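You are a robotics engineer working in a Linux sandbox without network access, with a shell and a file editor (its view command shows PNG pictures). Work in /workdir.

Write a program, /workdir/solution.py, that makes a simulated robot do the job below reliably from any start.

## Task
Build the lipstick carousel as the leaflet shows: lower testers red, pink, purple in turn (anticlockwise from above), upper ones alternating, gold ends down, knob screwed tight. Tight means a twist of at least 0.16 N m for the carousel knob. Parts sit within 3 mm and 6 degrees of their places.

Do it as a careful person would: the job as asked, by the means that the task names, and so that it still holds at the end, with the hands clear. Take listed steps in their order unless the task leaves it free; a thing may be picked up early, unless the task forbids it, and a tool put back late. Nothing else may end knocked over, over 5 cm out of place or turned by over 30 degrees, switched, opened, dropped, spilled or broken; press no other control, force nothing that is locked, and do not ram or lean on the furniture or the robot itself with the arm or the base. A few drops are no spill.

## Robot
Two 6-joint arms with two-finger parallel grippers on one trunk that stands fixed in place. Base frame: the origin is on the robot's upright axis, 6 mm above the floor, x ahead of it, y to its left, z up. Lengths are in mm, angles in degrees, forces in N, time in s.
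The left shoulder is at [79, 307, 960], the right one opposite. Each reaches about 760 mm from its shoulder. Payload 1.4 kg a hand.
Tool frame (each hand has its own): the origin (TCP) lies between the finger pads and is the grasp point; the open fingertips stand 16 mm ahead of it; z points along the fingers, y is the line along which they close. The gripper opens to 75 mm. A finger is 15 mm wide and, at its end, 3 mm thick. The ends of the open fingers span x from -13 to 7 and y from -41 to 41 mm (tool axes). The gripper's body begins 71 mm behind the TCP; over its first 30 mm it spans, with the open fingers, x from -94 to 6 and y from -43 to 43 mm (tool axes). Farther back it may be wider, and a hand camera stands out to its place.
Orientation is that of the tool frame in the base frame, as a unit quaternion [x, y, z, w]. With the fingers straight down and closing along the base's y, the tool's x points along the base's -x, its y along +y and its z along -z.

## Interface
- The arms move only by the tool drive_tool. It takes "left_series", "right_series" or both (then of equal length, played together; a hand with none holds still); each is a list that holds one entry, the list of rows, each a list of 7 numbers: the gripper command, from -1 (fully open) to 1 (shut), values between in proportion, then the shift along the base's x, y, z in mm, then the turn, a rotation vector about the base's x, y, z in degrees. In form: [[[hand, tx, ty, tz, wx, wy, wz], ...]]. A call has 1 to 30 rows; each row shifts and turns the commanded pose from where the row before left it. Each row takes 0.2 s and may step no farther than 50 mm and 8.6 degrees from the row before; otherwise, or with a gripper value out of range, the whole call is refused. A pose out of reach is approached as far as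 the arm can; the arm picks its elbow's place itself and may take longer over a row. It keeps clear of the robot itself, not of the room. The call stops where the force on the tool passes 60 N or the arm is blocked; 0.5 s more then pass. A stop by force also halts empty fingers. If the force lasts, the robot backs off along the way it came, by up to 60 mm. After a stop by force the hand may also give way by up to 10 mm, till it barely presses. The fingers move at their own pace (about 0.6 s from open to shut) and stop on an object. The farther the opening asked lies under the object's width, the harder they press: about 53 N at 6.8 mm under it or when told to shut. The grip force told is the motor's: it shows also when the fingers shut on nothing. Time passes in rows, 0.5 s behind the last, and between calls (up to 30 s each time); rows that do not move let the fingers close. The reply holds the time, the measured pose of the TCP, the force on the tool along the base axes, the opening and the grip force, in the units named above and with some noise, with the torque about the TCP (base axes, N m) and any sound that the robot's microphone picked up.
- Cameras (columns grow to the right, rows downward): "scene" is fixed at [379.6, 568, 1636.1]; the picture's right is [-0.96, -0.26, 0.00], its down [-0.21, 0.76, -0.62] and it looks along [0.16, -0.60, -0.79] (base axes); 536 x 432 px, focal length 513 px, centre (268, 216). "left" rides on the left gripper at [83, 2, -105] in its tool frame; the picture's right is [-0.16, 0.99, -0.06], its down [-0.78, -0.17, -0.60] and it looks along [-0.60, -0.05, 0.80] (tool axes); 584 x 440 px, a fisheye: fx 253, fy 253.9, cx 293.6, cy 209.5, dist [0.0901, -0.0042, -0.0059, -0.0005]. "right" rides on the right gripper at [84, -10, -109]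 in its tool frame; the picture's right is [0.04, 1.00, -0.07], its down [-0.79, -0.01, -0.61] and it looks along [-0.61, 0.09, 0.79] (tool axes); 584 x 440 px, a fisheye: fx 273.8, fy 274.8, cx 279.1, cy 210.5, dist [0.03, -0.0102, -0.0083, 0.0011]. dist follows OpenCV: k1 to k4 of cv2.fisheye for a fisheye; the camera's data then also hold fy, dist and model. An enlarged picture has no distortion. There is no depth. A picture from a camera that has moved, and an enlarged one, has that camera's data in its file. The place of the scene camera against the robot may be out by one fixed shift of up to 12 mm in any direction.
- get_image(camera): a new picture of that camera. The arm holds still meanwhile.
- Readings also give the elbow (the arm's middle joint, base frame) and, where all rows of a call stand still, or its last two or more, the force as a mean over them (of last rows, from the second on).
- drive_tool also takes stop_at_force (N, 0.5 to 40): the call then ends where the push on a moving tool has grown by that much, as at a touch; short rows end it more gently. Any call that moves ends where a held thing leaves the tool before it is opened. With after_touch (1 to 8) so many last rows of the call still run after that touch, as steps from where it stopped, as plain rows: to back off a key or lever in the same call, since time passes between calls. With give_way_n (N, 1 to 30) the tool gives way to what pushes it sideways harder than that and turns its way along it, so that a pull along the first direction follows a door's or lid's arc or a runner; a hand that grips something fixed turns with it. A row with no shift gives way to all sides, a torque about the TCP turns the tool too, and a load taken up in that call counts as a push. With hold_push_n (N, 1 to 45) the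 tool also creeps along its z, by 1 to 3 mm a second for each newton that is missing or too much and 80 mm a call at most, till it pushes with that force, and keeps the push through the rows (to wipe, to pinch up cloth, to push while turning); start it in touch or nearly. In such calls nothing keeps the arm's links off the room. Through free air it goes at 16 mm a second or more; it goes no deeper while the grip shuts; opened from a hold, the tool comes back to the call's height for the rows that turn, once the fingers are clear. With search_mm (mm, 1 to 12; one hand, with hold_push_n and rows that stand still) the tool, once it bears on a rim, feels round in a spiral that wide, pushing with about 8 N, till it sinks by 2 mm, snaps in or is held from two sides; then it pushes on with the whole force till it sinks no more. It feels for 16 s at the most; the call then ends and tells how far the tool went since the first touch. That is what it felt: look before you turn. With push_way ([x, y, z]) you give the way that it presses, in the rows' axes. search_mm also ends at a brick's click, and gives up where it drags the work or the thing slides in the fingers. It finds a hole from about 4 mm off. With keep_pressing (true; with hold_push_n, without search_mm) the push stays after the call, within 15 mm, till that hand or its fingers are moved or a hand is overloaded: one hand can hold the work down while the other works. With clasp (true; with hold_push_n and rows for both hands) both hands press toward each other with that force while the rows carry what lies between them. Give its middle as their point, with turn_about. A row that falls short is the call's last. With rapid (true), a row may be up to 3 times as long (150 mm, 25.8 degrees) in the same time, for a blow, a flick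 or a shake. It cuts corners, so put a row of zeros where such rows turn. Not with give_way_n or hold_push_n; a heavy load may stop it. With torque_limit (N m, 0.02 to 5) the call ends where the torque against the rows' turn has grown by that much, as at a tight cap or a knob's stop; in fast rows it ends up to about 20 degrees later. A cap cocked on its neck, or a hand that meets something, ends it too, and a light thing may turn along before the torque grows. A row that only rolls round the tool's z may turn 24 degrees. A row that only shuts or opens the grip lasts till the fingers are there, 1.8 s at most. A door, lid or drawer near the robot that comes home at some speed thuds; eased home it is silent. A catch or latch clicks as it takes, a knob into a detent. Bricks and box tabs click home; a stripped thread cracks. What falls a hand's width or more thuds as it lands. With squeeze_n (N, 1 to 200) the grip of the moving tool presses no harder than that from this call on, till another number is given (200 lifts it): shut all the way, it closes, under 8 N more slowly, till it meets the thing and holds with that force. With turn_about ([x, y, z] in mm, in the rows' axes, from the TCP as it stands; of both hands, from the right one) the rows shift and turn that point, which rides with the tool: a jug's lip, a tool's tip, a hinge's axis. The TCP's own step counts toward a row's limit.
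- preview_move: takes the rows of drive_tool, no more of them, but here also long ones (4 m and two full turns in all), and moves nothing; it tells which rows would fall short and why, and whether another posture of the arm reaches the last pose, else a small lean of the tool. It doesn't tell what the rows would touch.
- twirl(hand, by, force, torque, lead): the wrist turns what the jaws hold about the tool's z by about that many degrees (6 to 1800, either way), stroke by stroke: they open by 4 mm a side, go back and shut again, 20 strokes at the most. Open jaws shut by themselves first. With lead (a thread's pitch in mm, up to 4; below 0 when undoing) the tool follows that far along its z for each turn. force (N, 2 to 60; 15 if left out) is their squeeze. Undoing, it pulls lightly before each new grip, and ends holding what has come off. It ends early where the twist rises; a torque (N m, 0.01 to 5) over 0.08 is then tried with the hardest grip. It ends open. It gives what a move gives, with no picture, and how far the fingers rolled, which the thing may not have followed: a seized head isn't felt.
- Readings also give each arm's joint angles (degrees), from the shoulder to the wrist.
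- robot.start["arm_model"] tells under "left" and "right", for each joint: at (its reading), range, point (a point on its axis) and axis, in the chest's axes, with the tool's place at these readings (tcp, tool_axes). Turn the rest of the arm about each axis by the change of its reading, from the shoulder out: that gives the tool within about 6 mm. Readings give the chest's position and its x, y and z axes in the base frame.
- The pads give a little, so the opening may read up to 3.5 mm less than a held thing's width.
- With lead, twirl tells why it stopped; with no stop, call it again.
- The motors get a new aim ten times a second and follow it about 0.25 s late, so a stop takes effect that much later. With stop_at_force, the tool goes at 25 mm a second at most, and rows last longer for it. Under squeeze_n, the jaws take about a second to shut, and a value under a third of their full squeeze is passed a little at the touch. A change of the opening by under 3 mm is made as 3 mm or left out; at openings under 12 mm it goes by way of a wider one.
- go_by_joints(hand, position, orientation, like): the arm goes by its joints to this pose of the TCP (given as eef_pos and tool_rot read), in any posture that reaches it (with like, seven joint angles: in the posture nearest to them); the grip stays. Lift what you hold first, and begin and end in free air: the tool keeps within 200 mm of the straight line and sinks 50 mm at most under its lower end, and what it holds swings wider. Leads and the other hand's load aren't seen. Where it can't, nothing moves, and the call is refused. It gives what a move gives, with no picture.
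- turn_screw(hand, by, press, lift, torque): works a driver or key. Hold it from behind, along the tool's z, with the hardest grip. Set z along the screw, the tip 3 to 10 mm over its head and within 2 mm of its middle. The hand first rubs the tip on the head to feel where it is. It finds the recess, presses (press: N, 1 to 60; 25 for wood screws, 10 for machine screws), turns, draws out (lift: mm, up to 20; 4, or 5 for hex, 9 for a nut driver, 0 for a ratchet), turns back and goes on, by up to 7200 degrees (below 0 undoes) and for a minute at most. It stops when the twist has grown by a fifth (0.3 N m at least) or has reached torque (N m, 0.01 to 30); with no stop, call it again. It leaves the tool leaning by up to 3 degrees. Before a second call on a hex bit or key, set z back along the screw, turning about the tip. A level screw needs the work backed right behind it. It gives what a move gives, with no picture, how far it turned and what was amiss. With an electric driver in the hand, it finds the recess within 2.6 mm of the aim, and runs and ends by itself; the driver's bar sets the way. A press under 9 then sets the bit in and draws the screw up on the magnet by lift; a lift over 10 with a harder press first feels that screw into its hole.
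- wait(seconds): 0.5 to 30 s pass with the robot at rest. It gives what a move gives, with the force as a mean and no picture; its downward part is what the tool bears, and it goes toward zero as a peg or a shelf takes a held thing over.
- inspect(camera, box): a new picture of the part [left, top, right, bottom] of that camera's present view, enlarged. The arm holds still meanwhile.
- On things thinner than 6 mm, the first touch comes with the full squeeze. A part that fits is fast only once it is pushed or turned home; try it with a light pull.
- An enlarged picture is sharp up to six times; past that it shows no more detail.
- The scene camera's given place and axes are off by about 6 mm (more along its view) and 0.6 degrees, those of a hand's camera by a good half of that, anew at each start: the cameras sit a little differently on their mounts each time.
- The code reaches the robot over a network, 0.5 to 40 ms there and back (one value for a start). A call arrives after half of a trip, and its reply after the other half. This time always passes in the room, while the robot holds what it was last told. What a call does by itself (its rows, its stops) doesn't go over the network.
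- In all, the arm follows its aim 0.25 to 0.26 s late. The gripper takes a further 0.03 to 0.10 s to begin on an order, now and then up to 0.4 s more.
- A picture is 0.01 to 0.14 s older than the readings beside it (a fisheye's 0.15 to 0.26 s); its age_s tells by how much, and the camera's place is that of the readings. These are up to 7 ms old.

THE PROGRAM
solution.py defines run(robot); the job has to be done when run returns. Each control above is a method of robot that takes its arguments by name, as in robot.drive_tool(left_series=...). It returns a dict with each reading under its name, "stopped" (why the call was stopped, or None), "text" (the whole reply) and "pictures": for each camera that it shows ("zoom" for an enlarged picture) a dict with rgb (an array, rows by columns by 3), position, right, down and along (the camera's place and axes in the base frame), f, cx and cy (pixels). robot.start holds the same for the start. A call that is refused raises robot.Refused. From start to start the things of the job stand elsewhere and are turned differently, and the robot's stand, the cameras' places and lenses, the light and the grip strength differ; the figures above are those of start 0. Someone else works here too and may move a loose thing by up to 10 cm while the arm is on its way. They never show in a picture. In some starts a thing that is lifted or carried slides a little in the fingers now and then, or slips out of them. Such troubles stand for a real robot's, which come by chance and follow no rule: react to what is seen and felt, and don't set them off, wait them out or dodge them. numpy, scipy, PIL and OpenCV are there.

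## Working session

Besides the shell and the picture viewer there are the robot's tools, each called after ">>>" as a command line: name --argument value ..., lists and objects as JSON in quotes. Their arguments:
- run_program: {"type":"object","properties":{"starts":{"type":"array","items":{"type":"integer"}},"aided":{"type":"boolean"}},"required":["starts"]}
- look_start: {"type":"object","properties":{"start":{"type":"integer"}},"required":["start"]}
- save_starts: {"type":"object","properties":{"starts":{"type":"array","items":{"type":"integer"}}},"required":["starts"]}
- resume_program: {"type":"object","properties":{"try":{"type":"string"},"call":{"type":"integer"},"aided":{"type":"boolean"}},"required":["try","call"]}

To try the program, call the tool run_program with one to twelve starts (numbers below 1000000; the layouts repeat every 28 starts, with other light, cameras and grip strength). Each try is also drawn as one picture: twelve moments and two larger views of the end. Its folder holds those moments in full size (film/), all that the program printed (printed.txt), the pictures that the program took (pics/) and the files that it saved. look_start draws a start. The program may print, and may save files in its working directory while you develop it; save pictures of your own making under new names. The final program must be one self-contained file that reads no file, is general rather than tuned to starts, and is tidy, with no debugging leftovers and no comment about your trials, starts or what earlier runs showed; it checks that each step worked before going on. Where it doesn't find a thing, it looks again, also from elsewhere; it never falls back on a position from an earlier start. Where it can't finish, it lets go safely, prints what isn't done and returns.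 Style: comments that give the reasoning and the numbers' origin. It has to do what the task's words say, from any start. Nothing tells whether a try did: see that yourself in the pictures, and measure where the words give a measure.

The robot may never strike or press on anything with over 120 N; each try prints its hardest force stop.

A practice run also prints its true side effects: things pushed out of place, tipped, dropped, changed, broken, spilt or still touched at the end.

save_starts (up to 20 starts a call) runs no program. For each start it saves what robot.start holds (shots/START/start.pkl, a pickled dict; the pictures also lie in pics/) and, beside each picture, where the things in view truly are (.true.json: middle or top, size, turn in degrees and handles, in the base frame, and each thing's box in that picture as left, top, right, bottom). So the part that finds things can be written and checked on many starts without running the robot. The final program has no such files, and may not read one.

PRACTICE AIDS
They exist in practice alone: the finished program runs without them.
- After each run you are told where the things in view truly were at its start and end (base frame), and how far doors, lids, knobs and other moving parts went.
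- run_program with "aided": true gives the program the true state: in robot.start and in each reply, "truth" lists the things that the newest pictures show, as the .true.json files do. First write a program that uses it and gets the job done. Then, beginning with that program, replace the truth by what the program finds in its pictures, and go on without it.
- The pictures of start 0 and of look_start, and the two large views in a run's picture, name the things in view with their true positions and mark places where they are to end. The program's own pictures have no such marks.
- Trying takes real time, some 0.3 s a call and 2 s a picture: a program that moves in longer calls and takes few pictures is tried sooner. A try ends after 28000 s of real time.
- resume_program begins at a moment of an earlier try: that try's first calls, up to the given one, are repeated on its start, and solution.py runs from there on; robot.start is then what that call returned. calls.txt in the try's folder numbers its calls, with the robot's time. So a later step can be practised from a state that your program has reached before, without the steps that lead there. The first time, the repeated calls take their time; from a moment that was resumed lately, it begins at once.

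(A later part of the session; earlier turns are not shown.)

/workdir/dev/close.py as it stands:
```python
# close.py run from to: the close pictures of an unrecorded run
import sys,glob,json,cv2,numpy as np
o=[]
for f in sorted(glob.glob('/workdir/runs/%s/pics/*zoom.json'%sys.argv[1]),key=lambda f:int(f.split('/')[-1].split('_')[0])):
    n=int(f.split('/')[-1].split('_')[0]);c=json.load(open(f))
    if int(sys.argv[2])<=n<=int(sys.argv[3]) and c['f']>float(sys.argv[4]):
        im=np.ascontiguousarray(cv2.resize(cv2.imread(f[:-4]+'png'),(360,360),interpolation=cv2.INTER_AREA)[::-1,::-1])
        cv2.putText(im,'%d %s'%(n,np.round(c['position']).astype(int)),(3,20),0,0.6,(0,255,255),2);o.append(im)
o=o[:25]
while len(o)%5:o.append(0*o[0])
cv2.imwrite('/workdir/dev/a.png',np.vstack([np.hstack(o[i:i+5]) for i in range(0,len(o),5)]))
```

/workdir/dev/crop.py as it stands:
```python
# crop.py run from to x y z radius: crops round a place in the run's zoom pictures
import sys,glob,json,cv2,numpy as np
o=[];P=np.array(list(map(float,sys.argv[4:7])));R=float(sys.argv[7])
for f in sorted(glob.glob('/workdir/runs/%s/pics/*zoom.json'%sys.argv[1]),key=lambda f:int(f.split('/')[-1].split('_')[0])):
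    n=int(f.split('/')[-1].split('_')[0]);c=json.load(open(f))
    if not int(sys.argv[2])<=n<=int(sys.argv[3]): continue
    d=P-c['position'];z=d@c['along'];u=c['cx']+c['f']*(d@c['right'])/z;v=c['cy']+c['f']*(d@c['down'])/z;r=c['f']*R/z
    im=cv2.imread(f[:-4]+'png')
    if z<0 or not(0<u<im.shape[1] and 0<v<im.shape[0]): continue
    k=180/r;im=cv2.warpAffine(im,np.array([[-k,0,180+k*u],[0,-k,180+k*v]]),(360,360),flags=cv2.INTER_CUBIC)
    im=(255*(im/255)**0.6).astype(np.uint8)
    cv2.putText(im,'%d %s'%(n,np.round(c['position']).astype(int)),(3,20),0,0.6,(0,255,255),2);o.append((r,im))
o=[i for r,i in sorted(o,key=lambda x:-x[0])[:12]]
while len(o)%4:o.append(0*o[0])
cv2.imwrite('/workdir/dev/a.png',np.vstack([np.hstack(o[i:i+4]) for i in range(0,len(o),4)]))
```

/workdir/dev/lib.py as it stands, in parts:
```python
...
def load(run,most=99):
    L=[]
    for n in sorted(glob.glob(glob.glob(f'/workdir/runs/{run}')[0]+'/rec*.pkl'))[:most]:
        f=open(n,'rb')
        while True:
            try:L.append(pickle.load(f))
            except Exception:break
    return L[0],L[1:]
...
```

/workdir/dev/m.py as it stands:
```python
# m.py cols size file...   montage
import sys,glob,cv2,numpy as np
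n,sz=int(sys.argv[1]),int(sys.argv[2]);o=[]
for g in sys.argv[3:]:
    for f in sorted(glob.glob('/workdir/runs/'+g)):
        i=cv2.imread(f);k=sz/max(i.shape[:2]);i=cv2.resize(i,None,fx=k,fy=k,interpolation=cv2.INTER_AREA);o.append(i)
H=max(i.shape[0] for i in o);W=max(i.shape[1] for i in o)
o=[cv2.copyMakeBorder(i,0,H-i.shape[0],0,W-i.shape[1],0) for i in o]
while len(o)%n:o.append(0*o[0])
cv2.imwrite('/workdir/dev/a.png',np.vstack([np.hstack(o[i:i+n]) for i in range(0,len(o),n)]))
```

>>> run_program --starts '[157,158,159,160,161,162]'

```text
start 157: the program ran to its end; ended at 1512 s after 1081 calls; force stops 0; side effects: none; picture: runs/054_start157/film.png
truly, at the start (base frame, mm): carousel foot middle [571.0, -6.0, 866.0], turned -103.0 degrees; thrust ring middle [733.0, 48.0, 755.0], turned -97.0 degrees; thrust ring middle [623.0, 345.0, 755.0], turned -58.0 degrees; large carousel plate middle [482.0, 172.0, 769.0], turned -70.0 degrees; spacer tube middle [572.0, 303.0, 776.0], turned -102.0 degrees; small carousel plate middle [636.0, 212.0, 769.0], turned -78.0 degrees; sign drum middle [617.0, -189.0, 774.0], turned -73.0 degrees; red lipstick tester middle [428.0, -290.0, 791.0], turned -69.0 degrees; pink lipstick tester middle [485.0, -256.0, 791.0], turned 56.0 degrees; purple lipstick tester middle [456.0, -158.0, 791.0], turned -104.0 degrees; red lipstick tester middle [503.0, -169.0, 791.0], turned -142.0 degrees; pink lipstick tester middle [446.0, -202.0, 791.0], turned -6.0 degrees; purple lipstick tester middle [466.0, -343.0, 791.0], turned -96.0 degrees; orange lipstick tester middle [494.0, -212.0, 791.0], turned -114.0 degrees; brown lipstick tester middle [437.0, -246.0, 791.0], turned 71.0 degrees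; orange lipstick tester middle [419.0, -333.0, 791.0], turned -34.0 degrees
truly, at the end (base frame, mm): carousel foot middle [571.0, -7.0, 866.0], turned -104.0 degrees; thrust ring middle [571.0, -6.0, 875.0], turned -62.0 degrees; large carousel plate middle [572.0, -7.0, 798.0], turned 152.0 degrees; spacer tube middle [570.0, -6.0, 843.0], turned -133.0 degrees; small carousel plate middle [572.0, -7.0, 899.0], turned 144.0 degrees; sign drum middle [571.0, -6.0, 942.0], turned 28.0 degrees; red lipstick tester middle [571.0, 49.0, 820.0], turned -168.0 degrees; pink lipstick tester middle [523.0, 19.0, 820.0], turned 69.0 degrees; purple lipstick tester middle [525.0, -36.0, 820.0], turned -94.0 degrees; red lipstick tester middle [573.0, -62.0, 820.0], turned -52.0 degrees; pink lipstick tester middle [620.0, -34.0, 820.0], turned -173.0 degrees; purple lipstick tester middle [619.0, 22.0, 820.0], turned 159.0 degrees; orange lipstick tester middle [528.0, -13.0, 921.0], turned -93.0 degrees; brown lipstick tester middle [565.0, 38.0, 921.0], turned -25.0 degrees; orange lipstick tester middle [616.0, 0.0, 921.0], turned -159.0 degrees; brown lipstick tester middle [578.0, -51.0, 921.0], turned 87.0 degrees
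Trouble: the right arm stopped: stopped in row 9 (right hand): the held thing left the tool; the commanded pose is now the measured one.
Trouble: the right arm stopped: stopped in row 8 (right hand): the held thing left the tool; the commanded pose is now the measured one.
The carousel is built; the knob sits 1.7 mm over the drum and holds 0.23 N m.

start 158: the program ran to its end; ended at 1199 s after 939 calls; force stops 0; side effects: none; picture: runs/054_start158/film.png
truly, at the start (base frame, mm): carousel foot middle [497.0, -17.0, 850.0], turned -85.0 degrees; thrust ring middle [651.0, 33.0, 737.0], turned -58.0 degrees; thrust ring middle [628.0, 378.0, 737.0], turned -116.0 degrees; large carousel plate middle [445.0, 240.0, 752.0], turned -70.0 degrees; spacer tube middle [543.0, 338.0, 759.0], turned -112.0 degrees; small carousel plate middle [604.0, 250.0, 752.0], turned -74.0 degrees; sign drum middle [667.0, -93.0, 757.0], turned -92.0 degrees; red lipstick tester middle [480.0, -292.0, 774.0], turned -138.0 degrees; pink lipstick tester middle [525.0, -241.0, 774.0], turned -133.0 degrees; purple lipstick tester middle [466.0, -157.0, 774.0], turned 46.0 degrees; red lipstick tester middle [515.0, -151.0, 774.0], turned -43.0 degrees; pink lipstick tester middle [471.0, -202.0, 774.0], turned -44.0 degrees; purple lipstick tester middle [535.0, -332.0, 774.0], turned -119.0 degrees; orange lipstick tester middle [520.0, -196.0, 774.0], turned -161.0 degrees; brown lipstick tester middle [476.0, -247.0, 774.0], turned 90.0 degrees; orange lipstick tester middle [485.0, -337.0, 774.0], turned -172.0 degrees
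truly, at the end (base frame, mm): carousel foot middle [497.0, -17.0, 850.0], turned -85.0 degrees; thrust ring middle [498.0, -17.0, 859.0], turned 46.0 degrees; thrust ring middle [498.0, -16.0, 756.0], turned -151.0 degrees; large carousel plate middle [498.0, -17.0, 781.0], turned 137.0 degrees; spacer tube middle [498.0, -16.0, 827.0], turned -107.0 degrees; small carousel plate middle [498.0, -17.0, 883.0], turned 118.0 degrees; sign drum middle [498.0, -16.0, 928.0], turned -78.0 degrees; red lipstick tester middle [458.0, 22.0, 803.0], turned 127.0 degrees; pink lipstick tester middle [444.0, -33.0, 803.0], turned -121.0 degrees; purple lipstick tester middle [512.0, 37.0, 803.0], turned -77.0 degrees; red lipstick tester middle [539.0, -57.0, 803.0], turned 119.0 degrees; pink lipstick tester middle [552.0, -2.0, 803.0], turned 125.0 degrees; purple lipstick tester middle [485.0, -72.0, 803.0], turned 11.0 degrees; orange lipstick tester middle [455.0, -4.0, 906.0], turned -138.0 degrees; brown lipstick tester middle [512.0, 26.0, 906.0], turned -24.0 degrees; orange lipstick tester middle [542.0, -32.0, 906.0], turned 17.0 degrees
The carousel is built; the knob sits 1.7 mm over the drum and holds 0.21 N m.

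start 159: the program ran to its end; ended at 1351 s after 935 calls; force stops 0; side effects: or bronzer was pushed out of place; picture: runs/054_start159/film.png
truly, at the start (base frame, mm): carousel foot middle [556.0, 32.0, 842.0], turned -99.0 degrees; thrust ring middle [667.0, 78.0, 746.0], turned -58.0 degrees; thrust ring middle [582.0, 356.0, 746.0], turned -98.0 degrees; large carousel plate middle [607.0, 211.0, 758.0], turned -88.0 degrees; spacer tube middle [473.0, 357.0, 765.0], turned -106.0 degrees; small carousel plate middle [469.0, 198.0, 758.0], turned -101.0 degrees; sign drum middle [718.0, -41.0, 763.0], turned -72.0 degrees; red lipstick tester middle [496.0, -292.0, 778.0], turned -39.0 degrees; pink lipstick tester middle [523.0, -241.0, 778.0], turned 49.0 degrees; purple lipstick tester middle [456.0, -182.0, 778.0], turned 0.0 degrees; red lipstick tester middle [497.0, -168.0, 778.0], turned 123.0 degrees; pink lipstick tester middle [469.0, -219.0, 778.0], turned -170.0 degrees; purple lipstick tester middle [549.0, -315.0, 778.0], turned -134.0 degrees; orange lipstick tester middle [510.0, -204.0, 778.0], turned -146.0 degrees; brown lipstick tester middle [483.0, -255.0, 778.0], turned 72.0 degrees; orange lipstick tester middle [509.0, -329.0, 778.0], turned 140.0 degrees
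truly, at the end (base frame, mm): carousel foot middle [556.0, 31.0, 842.0], turned -99.0 degrees; thrust ring middle [556.0, 31.0, 850.0], turned -158.0 degrees; large carousel plate middle [557.0, 32.0, 783.0], turned -156.0 degrees; spacer tube middle [557.0, 32.0, 823.0], turned -48.0 degrees; small carousel plate middle [557.0, 32.0, 871.0], turned 111.0 degrees; sign drum middle [557.0, 32.0, 909.0], turned -64.0 degrees; red lipstick tester middle [512.0, 13.0, 803.0], turned -60.0 degrees; pink lipstick tester middle [551.0, -16.0, 803.0], turned 119.0 degrees; purple lipstick tester middle [518.0, 61.0, 803.0], turned -32.0 degrees; red lipstick tester middle [601.0, 51.0, 803.0], turned -71.0 degrees; pink lipstick tester middle [562.0, 80.0, 803.0], turned 81.0 degrees; purple lipstick tester middle [595.0, 3.0, 803.0], turned 56.0 degrees; orange lipstick tester middle [522.0, 48.0, 891.0], turned -119.0 degrees; brown lipstick tester middle [573.0, 67.0, 891.0], turned -34.0 degrees; orange lipstick tester middle [592.0, 15.0, 891.0], turned -33.0 degrees; brown lipstick tester middle [540.0, -4.0, 891.0], turned 75.0 degrees
Trouble: the small plate has turned.
Trouble: the brown tester cannot be fitted as it is held.
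The carousel is built; the knob sits 1.7 mm over the drum and holds 0.24 N m.

start 160: the program ran to its end; ended at 1116 s after 840 calls; force stops 0; side effects: none; picture: runs/054_start160/film.png
truly, at the start (base frame, mm): carousel foot middle [538.0, 54.0, 837.0], turned -71.0 degrees; thrust ring middle [684.0, 56.0, 738.0], turned -89.0 degrees; thrust ring middle [603.0, 381.0, 738.0], turned -84.0 degrees; large carousel plate middle [487.0, 234.0, 751.0], turned -74.0 degrees; spacer tube middle [439.0, 382.0, 757.0], turned -97.0 degrees; small carousel plate middle [643.0, 276.0, 751.0], turned -86.0 degrees; sign drum middle [718.0, -53.0, 755.0], turned -94.0 degrees; red lipstick tester middle [514.0, -260.0, 771.0], turned -1.0 degrees; pink lipstick tester middle [538.0, -206.0, 771.0], turned 35.0 degrees; purple lipstick tester middle [466.0, -150.0, 771.0], turned 67.0 degrees; red lipstick tester middle [506.0, -132.0, 771.0], turned -43.0 degrees; pink lipstick tester middle [482.0, -187.0, 771.0], turned 54.0 degrees; purple lipstick tester middle [570.0, -279.0, 771.0], turned -67.0 degrees; orange lipstick tester middle [522.0, -169.0, 771.0], turned 108.0 degrees; brown lipstick tester middle [498.0, -223.0, 771.0], turned 151.0 degrees; orange lipstick tester middle [530.0, -297.0, 771.0], turned -116.0 degrees
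truly, at the end (base frame, mm): carousel foot middle [538.0, 54.0, 837.0], turned -72.0 degrees; thrust ring middle [538.0, 54.0, 845.0], turned -64.0 degrees; thrust ring middle [538.0, 54.0, 755.0], turned -127.0 degrees; large carousel plate middle [538.0, 54.0, 776.0], turned 143.0 degrees; spacer tube middle [538.0, 54.0, 817.0], turned -137.0 degrees; small carousel plate middle [538.0, 54.0, 867.0], turned 114.0 degrees; sign drum middle [538.0, 55.0, 906.0], turned -85.0 degrees; red lipstick tester middle [499.0, 84.0, 796.0], turned -88.0 degrees; pink lipstick tester middle [493.0, 35.0, 796.0], turned 69.0 degrees; purple lipstick tester middle [545.0, 103.0, 796.0], turned -48.0 degrees; red lipstick tester middle [578.0, 23.0, 796.0], turned 109.0 degrees; pink lipstick tester middle [585.0, 73.0, 796.0], turned -133.0 degrees; purple lipstick tester middle [532.0, 5.0, 796.0], turned 39.0 degrees; orange lipstick tester middle [501.0, 68.0, 887.0], turned 131.0 degrees; brown lipstick tester middle [553.0, 91.0, 887.0], turned 36.0 degrees; orange lipstick tester middle [576.0, 39.0, 887.0], turned 82.0 degrees
The carousel is built; the knob sits 1.7 mm over the drum and holds 0.33 N m.

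start 161: the program ran to its end; ended at 868 s after 475 calls; force stops 0; side effects: none; picture: runs/054_start161/film.png
truly, at the start (base frame, mm): carousel foot middle [542.0, -20.0, 855.0], turned -92.0 degrees; thrust ring middle [643.0, 91.0, 749.0], turned -126.0 degrees; thrust ring middle [596.0, 313.0, 749.0], turned -108.0 degrees; large carousel plate middle [658.0, 224.0, 762.0], turned -68.0 degrees; spacer tube middle [505.0, 347.0, 770.0], turned -90.0 degrees; small carousel plate middle [439.0, 175.0, 762.0], turned -101.0 degrees; sign drum middle [752.0, -115.0, 768.0], turned -93.0 degrees; red lipstick tester middle [434.0, -310.0, 784.0], turned -73.0 degrees; pink lipstick tester middle [493.0, -285.0, 784.0], turned 165.0 degrees; purple lipstick tester middle [477.0, -189.0, 784.0], turned 70.0 degrees; red lipstick tester middle [522.0, -204.0, 784.0], turned 20.0 degrees; pink lipstick tester middle [463.0, -229.0, 784.0], turned -42.0 degrees; purple lipstick tester middle [464.0, -366.0, 784.0], turned -178.0 degrees; orange lipstick tester middle [507.0, -245.0, 784.0], turned 84.0 degrees; brown lipstick tester middle [449.0, -270.0, 784.0], turned -35.0 degrees; orange lipstick tester middle [420.0, -351.0, 784.0], turned -26.0 degrees
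truly, at the end (base frame, mm): carousel foot middle [542.0, -20.0, 855.0], turned -92.0 degrees; thrust ring middle [643.0, 91.0, 749.0], turned -126.0 degrees; thrust ring middle [633.0, 242.0, 761.0], turned 68.0 degrees; large carousel plate middle [657.0, 221.0, 762.0], turned -66.0 degrees; spacer tube middle [505.0, 347.0, 770.0], turned -90.0 degrees; small carousel plate middle [439.0, 175.0, 762.0], turned -101.0 degrees; sign drum middle [752.0, -115.0, 768.0], turned -93.0 degrees; red lipstick tester middle [434.0, -310.0, 784.0], turned -73.0 degrees; pink lipstick tester middle [493.0, -285.0, 784.0], turned 165.0 degrees; purple lipstick tester middle [477.0, -189.0, 784.0], turned 70.0 degrees; red lipstick tester middle [522.0, -204.0, 784.0], turned 20.0 degrees; pink lipstick tester middle [463.0, -229.0, 784.0], turned -42.0 degrees; purple lipstick tester middle [464.0, -366.0, 784.0], turned -178.0 degrees; orange lipstick tester middle [507.0, -245.0, 784.0], turned 84.0 degrees; brown lipstick tester middle [449.0, -270.0, 784.0], turned -35.0 degrees; orange lipstick tester middle [420.0, -351.0, 784.0], turned -26.0 degrees
Trouble: the left arm stopped: stopped in row 9 (left hand): the held thing left the tool; the commanded pose is now the measured one.
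Trouble: the ring is not seen where it should be.
Trouble: the ring is not seen where it should be.
Trouble: the ring is not seen where it should be.
Trouble: the ring is not seen where it should be.
Trouble: the ring is not seen where it should be.
Trouble: the ring is not seen where it should be.
Trouble: the ring is not seen where it should be.
Not finished, for the ring is not seen where it should be. Still to do: large plate, small plate, drum, red tester, pink tester, purple tester, orange tester, brown tester, pink tester, purple tester, orange tester, brown tester, spacer, knob, ring, ring, red tester, tightening the knob.

start 162: the program ran to its end; ended at 1075 s after 827 calls; force stops 0; side effects: none; picture: runs/054_start162/film.png
truly, at the start (base frame, mm): carousel foot middle [595.0, -32.0, 833.0], turned -99.0 degrees; thrust ring middle [643.0, 68.0, 735.0], turned -93.0 degrees; thrust ring middle [638.0, 299.0, 735.0], turned -48.0 degrees; large carousel plate middle [673.0, 170.0, 748.0], turned -82.0 degrees; spacer tube middle [530.0, 340.0, 754.0], turned -125.0 degrees; small carousel plate middle [458.0, 158.0, 748.0], turned -88.0 degrees; sign drum middle [632.0, -141.0, 753.0], turned -88.0 degrees; red lipstick tester middle [480.0, -332.0, 768.0], turned -32.0 degrees; pink lipstick tester middle [508.0, -281.0, 768.0], turned 115.0 degrees; purple lipstick tester middle [442.0, -220.0, 768.0], turned -8.0 degrees; red lipstick tester middle [483.0, -206.0, 768.0], turned 133.0 degrees; pink lipstick tester middle [455.0, -257.0, 768.0], turned 21.0 degrees; purple lipstick tester middle [533.0, -356.0, 768.0], turned -13.0 degrees; orange lipstick tester middle [496.0, -244.0, 768.0], turned 79.0 degrees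; brown lipstick tester middle [467.0, -295.0, 768.0], turned -146.0 degrees; orange lipstick tester middle [492.0, -369.0, 768.0], turned 133.0 degrees
truly, at the end (base frame, mm): carousel foot middle [597.0, -33.0, 833.0], turned -106.0 degrees; thrust ring middle [598.0, -34.0, 841.0], turned -97.0 degrees; thrust ring middle [598.0, -33.0, 752.0], turned 66.0 degrees; large carousel plate middle [598.0, -34.0, 773.0], turned 125.0 degrees; spacer tube middle [598.0, -34.0, 813.0], turned -163.0 degrees; small carousel plate middle [598.0, -34.0, 862.0], turned 135.0 degrees; sign drum middle [598.0, -34.0, 901.0], turned -59.0 degrees; red lipstick tester middle [570.0, 6.0, 793.0], turned -140.0 degrees; pink lipstick tester middle [549.0, -39.0, 793.0], turned 167.0 degrees; purple lipstick tester middle [619.0, 10.0, 793.0], turned -133.0 degrees; red lipstick tester middle [626.0, -74.0, 793.0], turned -90.0 degrees; pink lipstick tester middle [647.0, -30.0, 793.0], turned -169.0 degrees; purple lipstick tester middle [577.0, -78.0, 793.0], turned 115.0 degrees; orange lipstick tester middle [559.0, -34.0, 882.0], turned 92.0 degrees; brown lipstick tester middle [598.0, 5.0, 882.0], turned 124.0 degrees; orange lipstick tester middle [637.0, -34.0, 882.0], turned -11.0 degrees
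The carousel is built; the knob sits 2.1 mm over the drum and holds 0.28 N m.
```

```bash
cd /workdir; python dev/crop.py 054_start161 70 200 633 242 761 70; cp dev/a.png dev/b.png; python dev/m.py 4 400 '054_start159/film/*.png'; cat > dev/zl.py <<'E'
import glob,json,sys,numpy as np
o=[]
for f in sorted(glob.glob('/workdir/runs/%s/pics/*zoom.json'%sys.argv[1]),key=lambda f:int(f.split('/')[-1].split('_')[0])):
    n=int(f.split('/')[-1].split('_')[0]);c=json.load(open(f))
    if c['f']<330:o.append(n)
print(o)
E
python dev/zl.py 054_start159; python dev/zl.py 054_start161 | cut -c1-500
```

```text
[6, 8, 11, 13, 16, 18, 21, 23, 26, 32, 34, 36, 39, 41, 44, 46, 48, 51, 594, 596, 598, 600, 602, 604, 606, 608, 610, 616, 618, 620, 622, 624, 627, 629, 631, 633]
[6, 8, 10, 13, 15, 18, 20, 22, 25, 31, 33, 35, 38, 40, 43, 45, 47, 50, 78, 80, 82, 85, 87, 89, 92, 94, 96, 102, 104, 106, 109, 111, 113, 116, 118, 120, 149, 151, 153, 155, 157, 160, 162, 164, 166, 172, 174, 176, 178, 180, 182, 185, 187, 189, 207, 213, 215, 217, 219, 221, 223, 225, 228, 230, 235, 237, 239, 241, 243, 246, 248, 250, 252, 275, 277, 279, 281, 283, 285, 288, 290, 292, 297, 299, 301, 303, 305, 307, 310, 312, 314, 335, 340, 342, 344, 346, 348, 350, 353, 355, 357, 362, 364, 366, 368, 370
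```

View /workdir/dev/b.png

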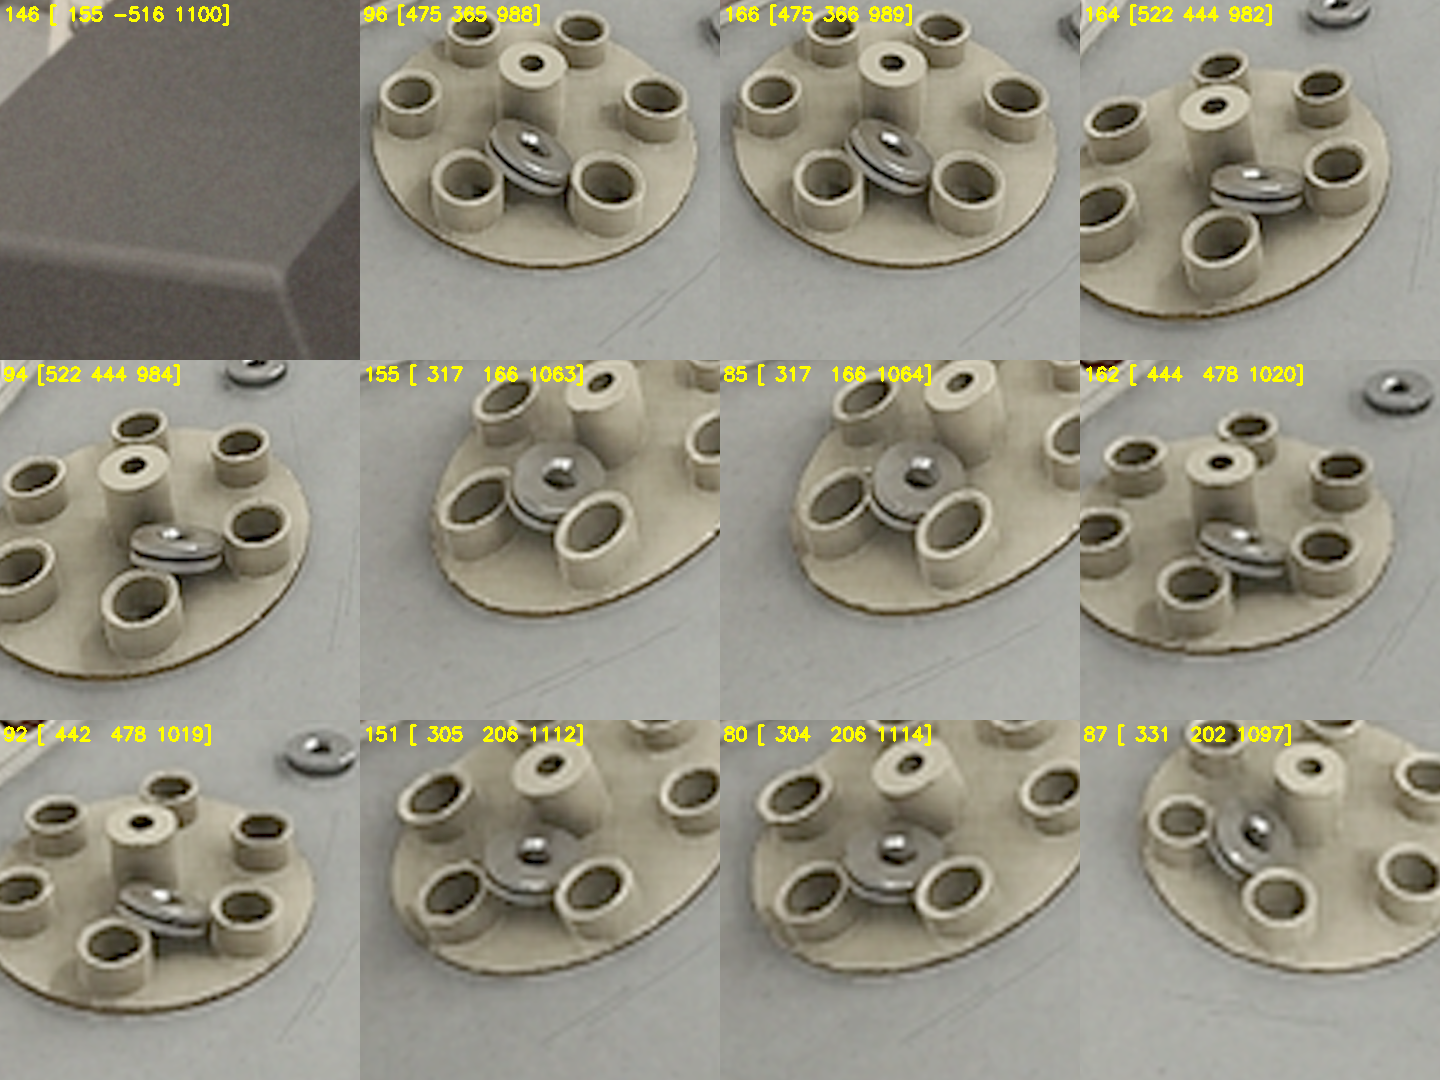

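View /workdir/dev/a.png

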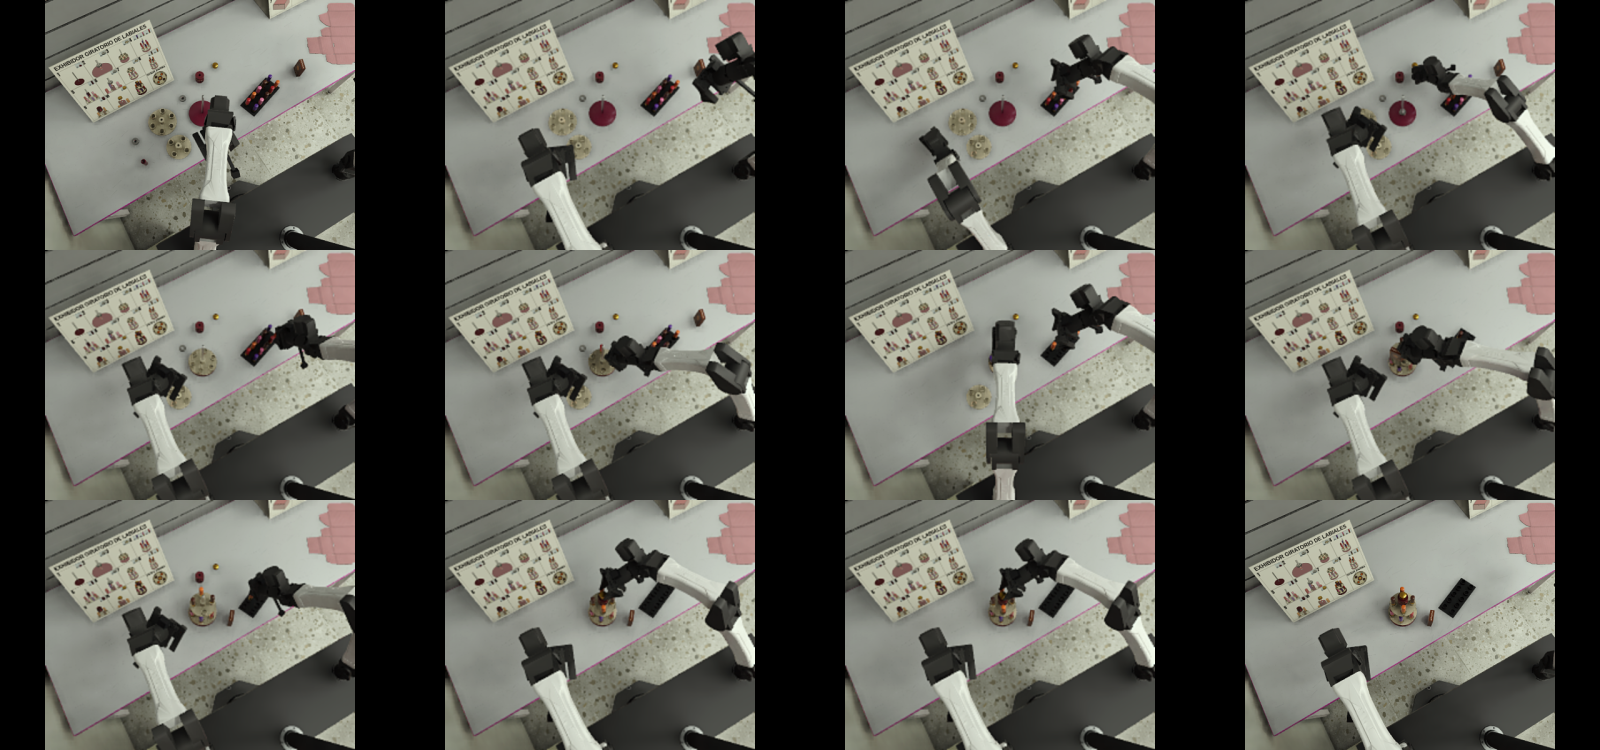

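```bash
cd /workdir; ls runs/054_start159/film; python - <<'E'
import cv2,glob,numpy as np
F=sorted(glob.glob('/workdir/runs/054_start159/film/*.png'))
o=[cv2.resize(cv2.imread(F[i])[70:270,230:536],None,fx=2.5,fy=2.5,interpolation=cv2.INTER_CUBIC) for i in (0,6,7,8)]
cv2.imwrite('dev/b.png',np.vstack([np.hstack(o[:2]),np.hstack(o[2:])]))
E
python - <<'E'
import json
for c in ('scene','left','right'):
  for t in json.load(open(f'/workdir/shots/19/pics/000_{c}.true.json'))['things']:
    if 'bronz' in t['name']: print(t)
E
awk 'NR%10==0 && NR>380 && NR<600' runs/054_start159/calls.txt | tr '\n' ';'; python dev/close.py 054_start159 490 593 500
```

```text
00_0s.png
01_33s.png
02_102s.png
03_152s.png
04_218s.png
05_306s.png
06_479s.png
07_666s.png
08_869s.png
09_1016s.png
10_1189s.png
11_1351s.png
390 501.4 s inspect;400 511.6 s drive_tool;410 525.9 s inspect;420 537.1 s inspect;430 544.6 s inspect;440 557.0 s inspect;450 569.1 s drive_tool;460 580.9 s inspect;470 588.9 s inspect;480 602.5 s inspect;490 623.1 s inspect;500 639.3 s inspect;510 660.5 s drive_tool;520 677.6 s inspect;530 700.9 s inspect;540 724.6 s drive_tool;550 742.3 s inspect;560 755.2 s inspect;570 767.6 s inspect;580 780.0 s inspect;590 803.3 s drive_tool;
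```

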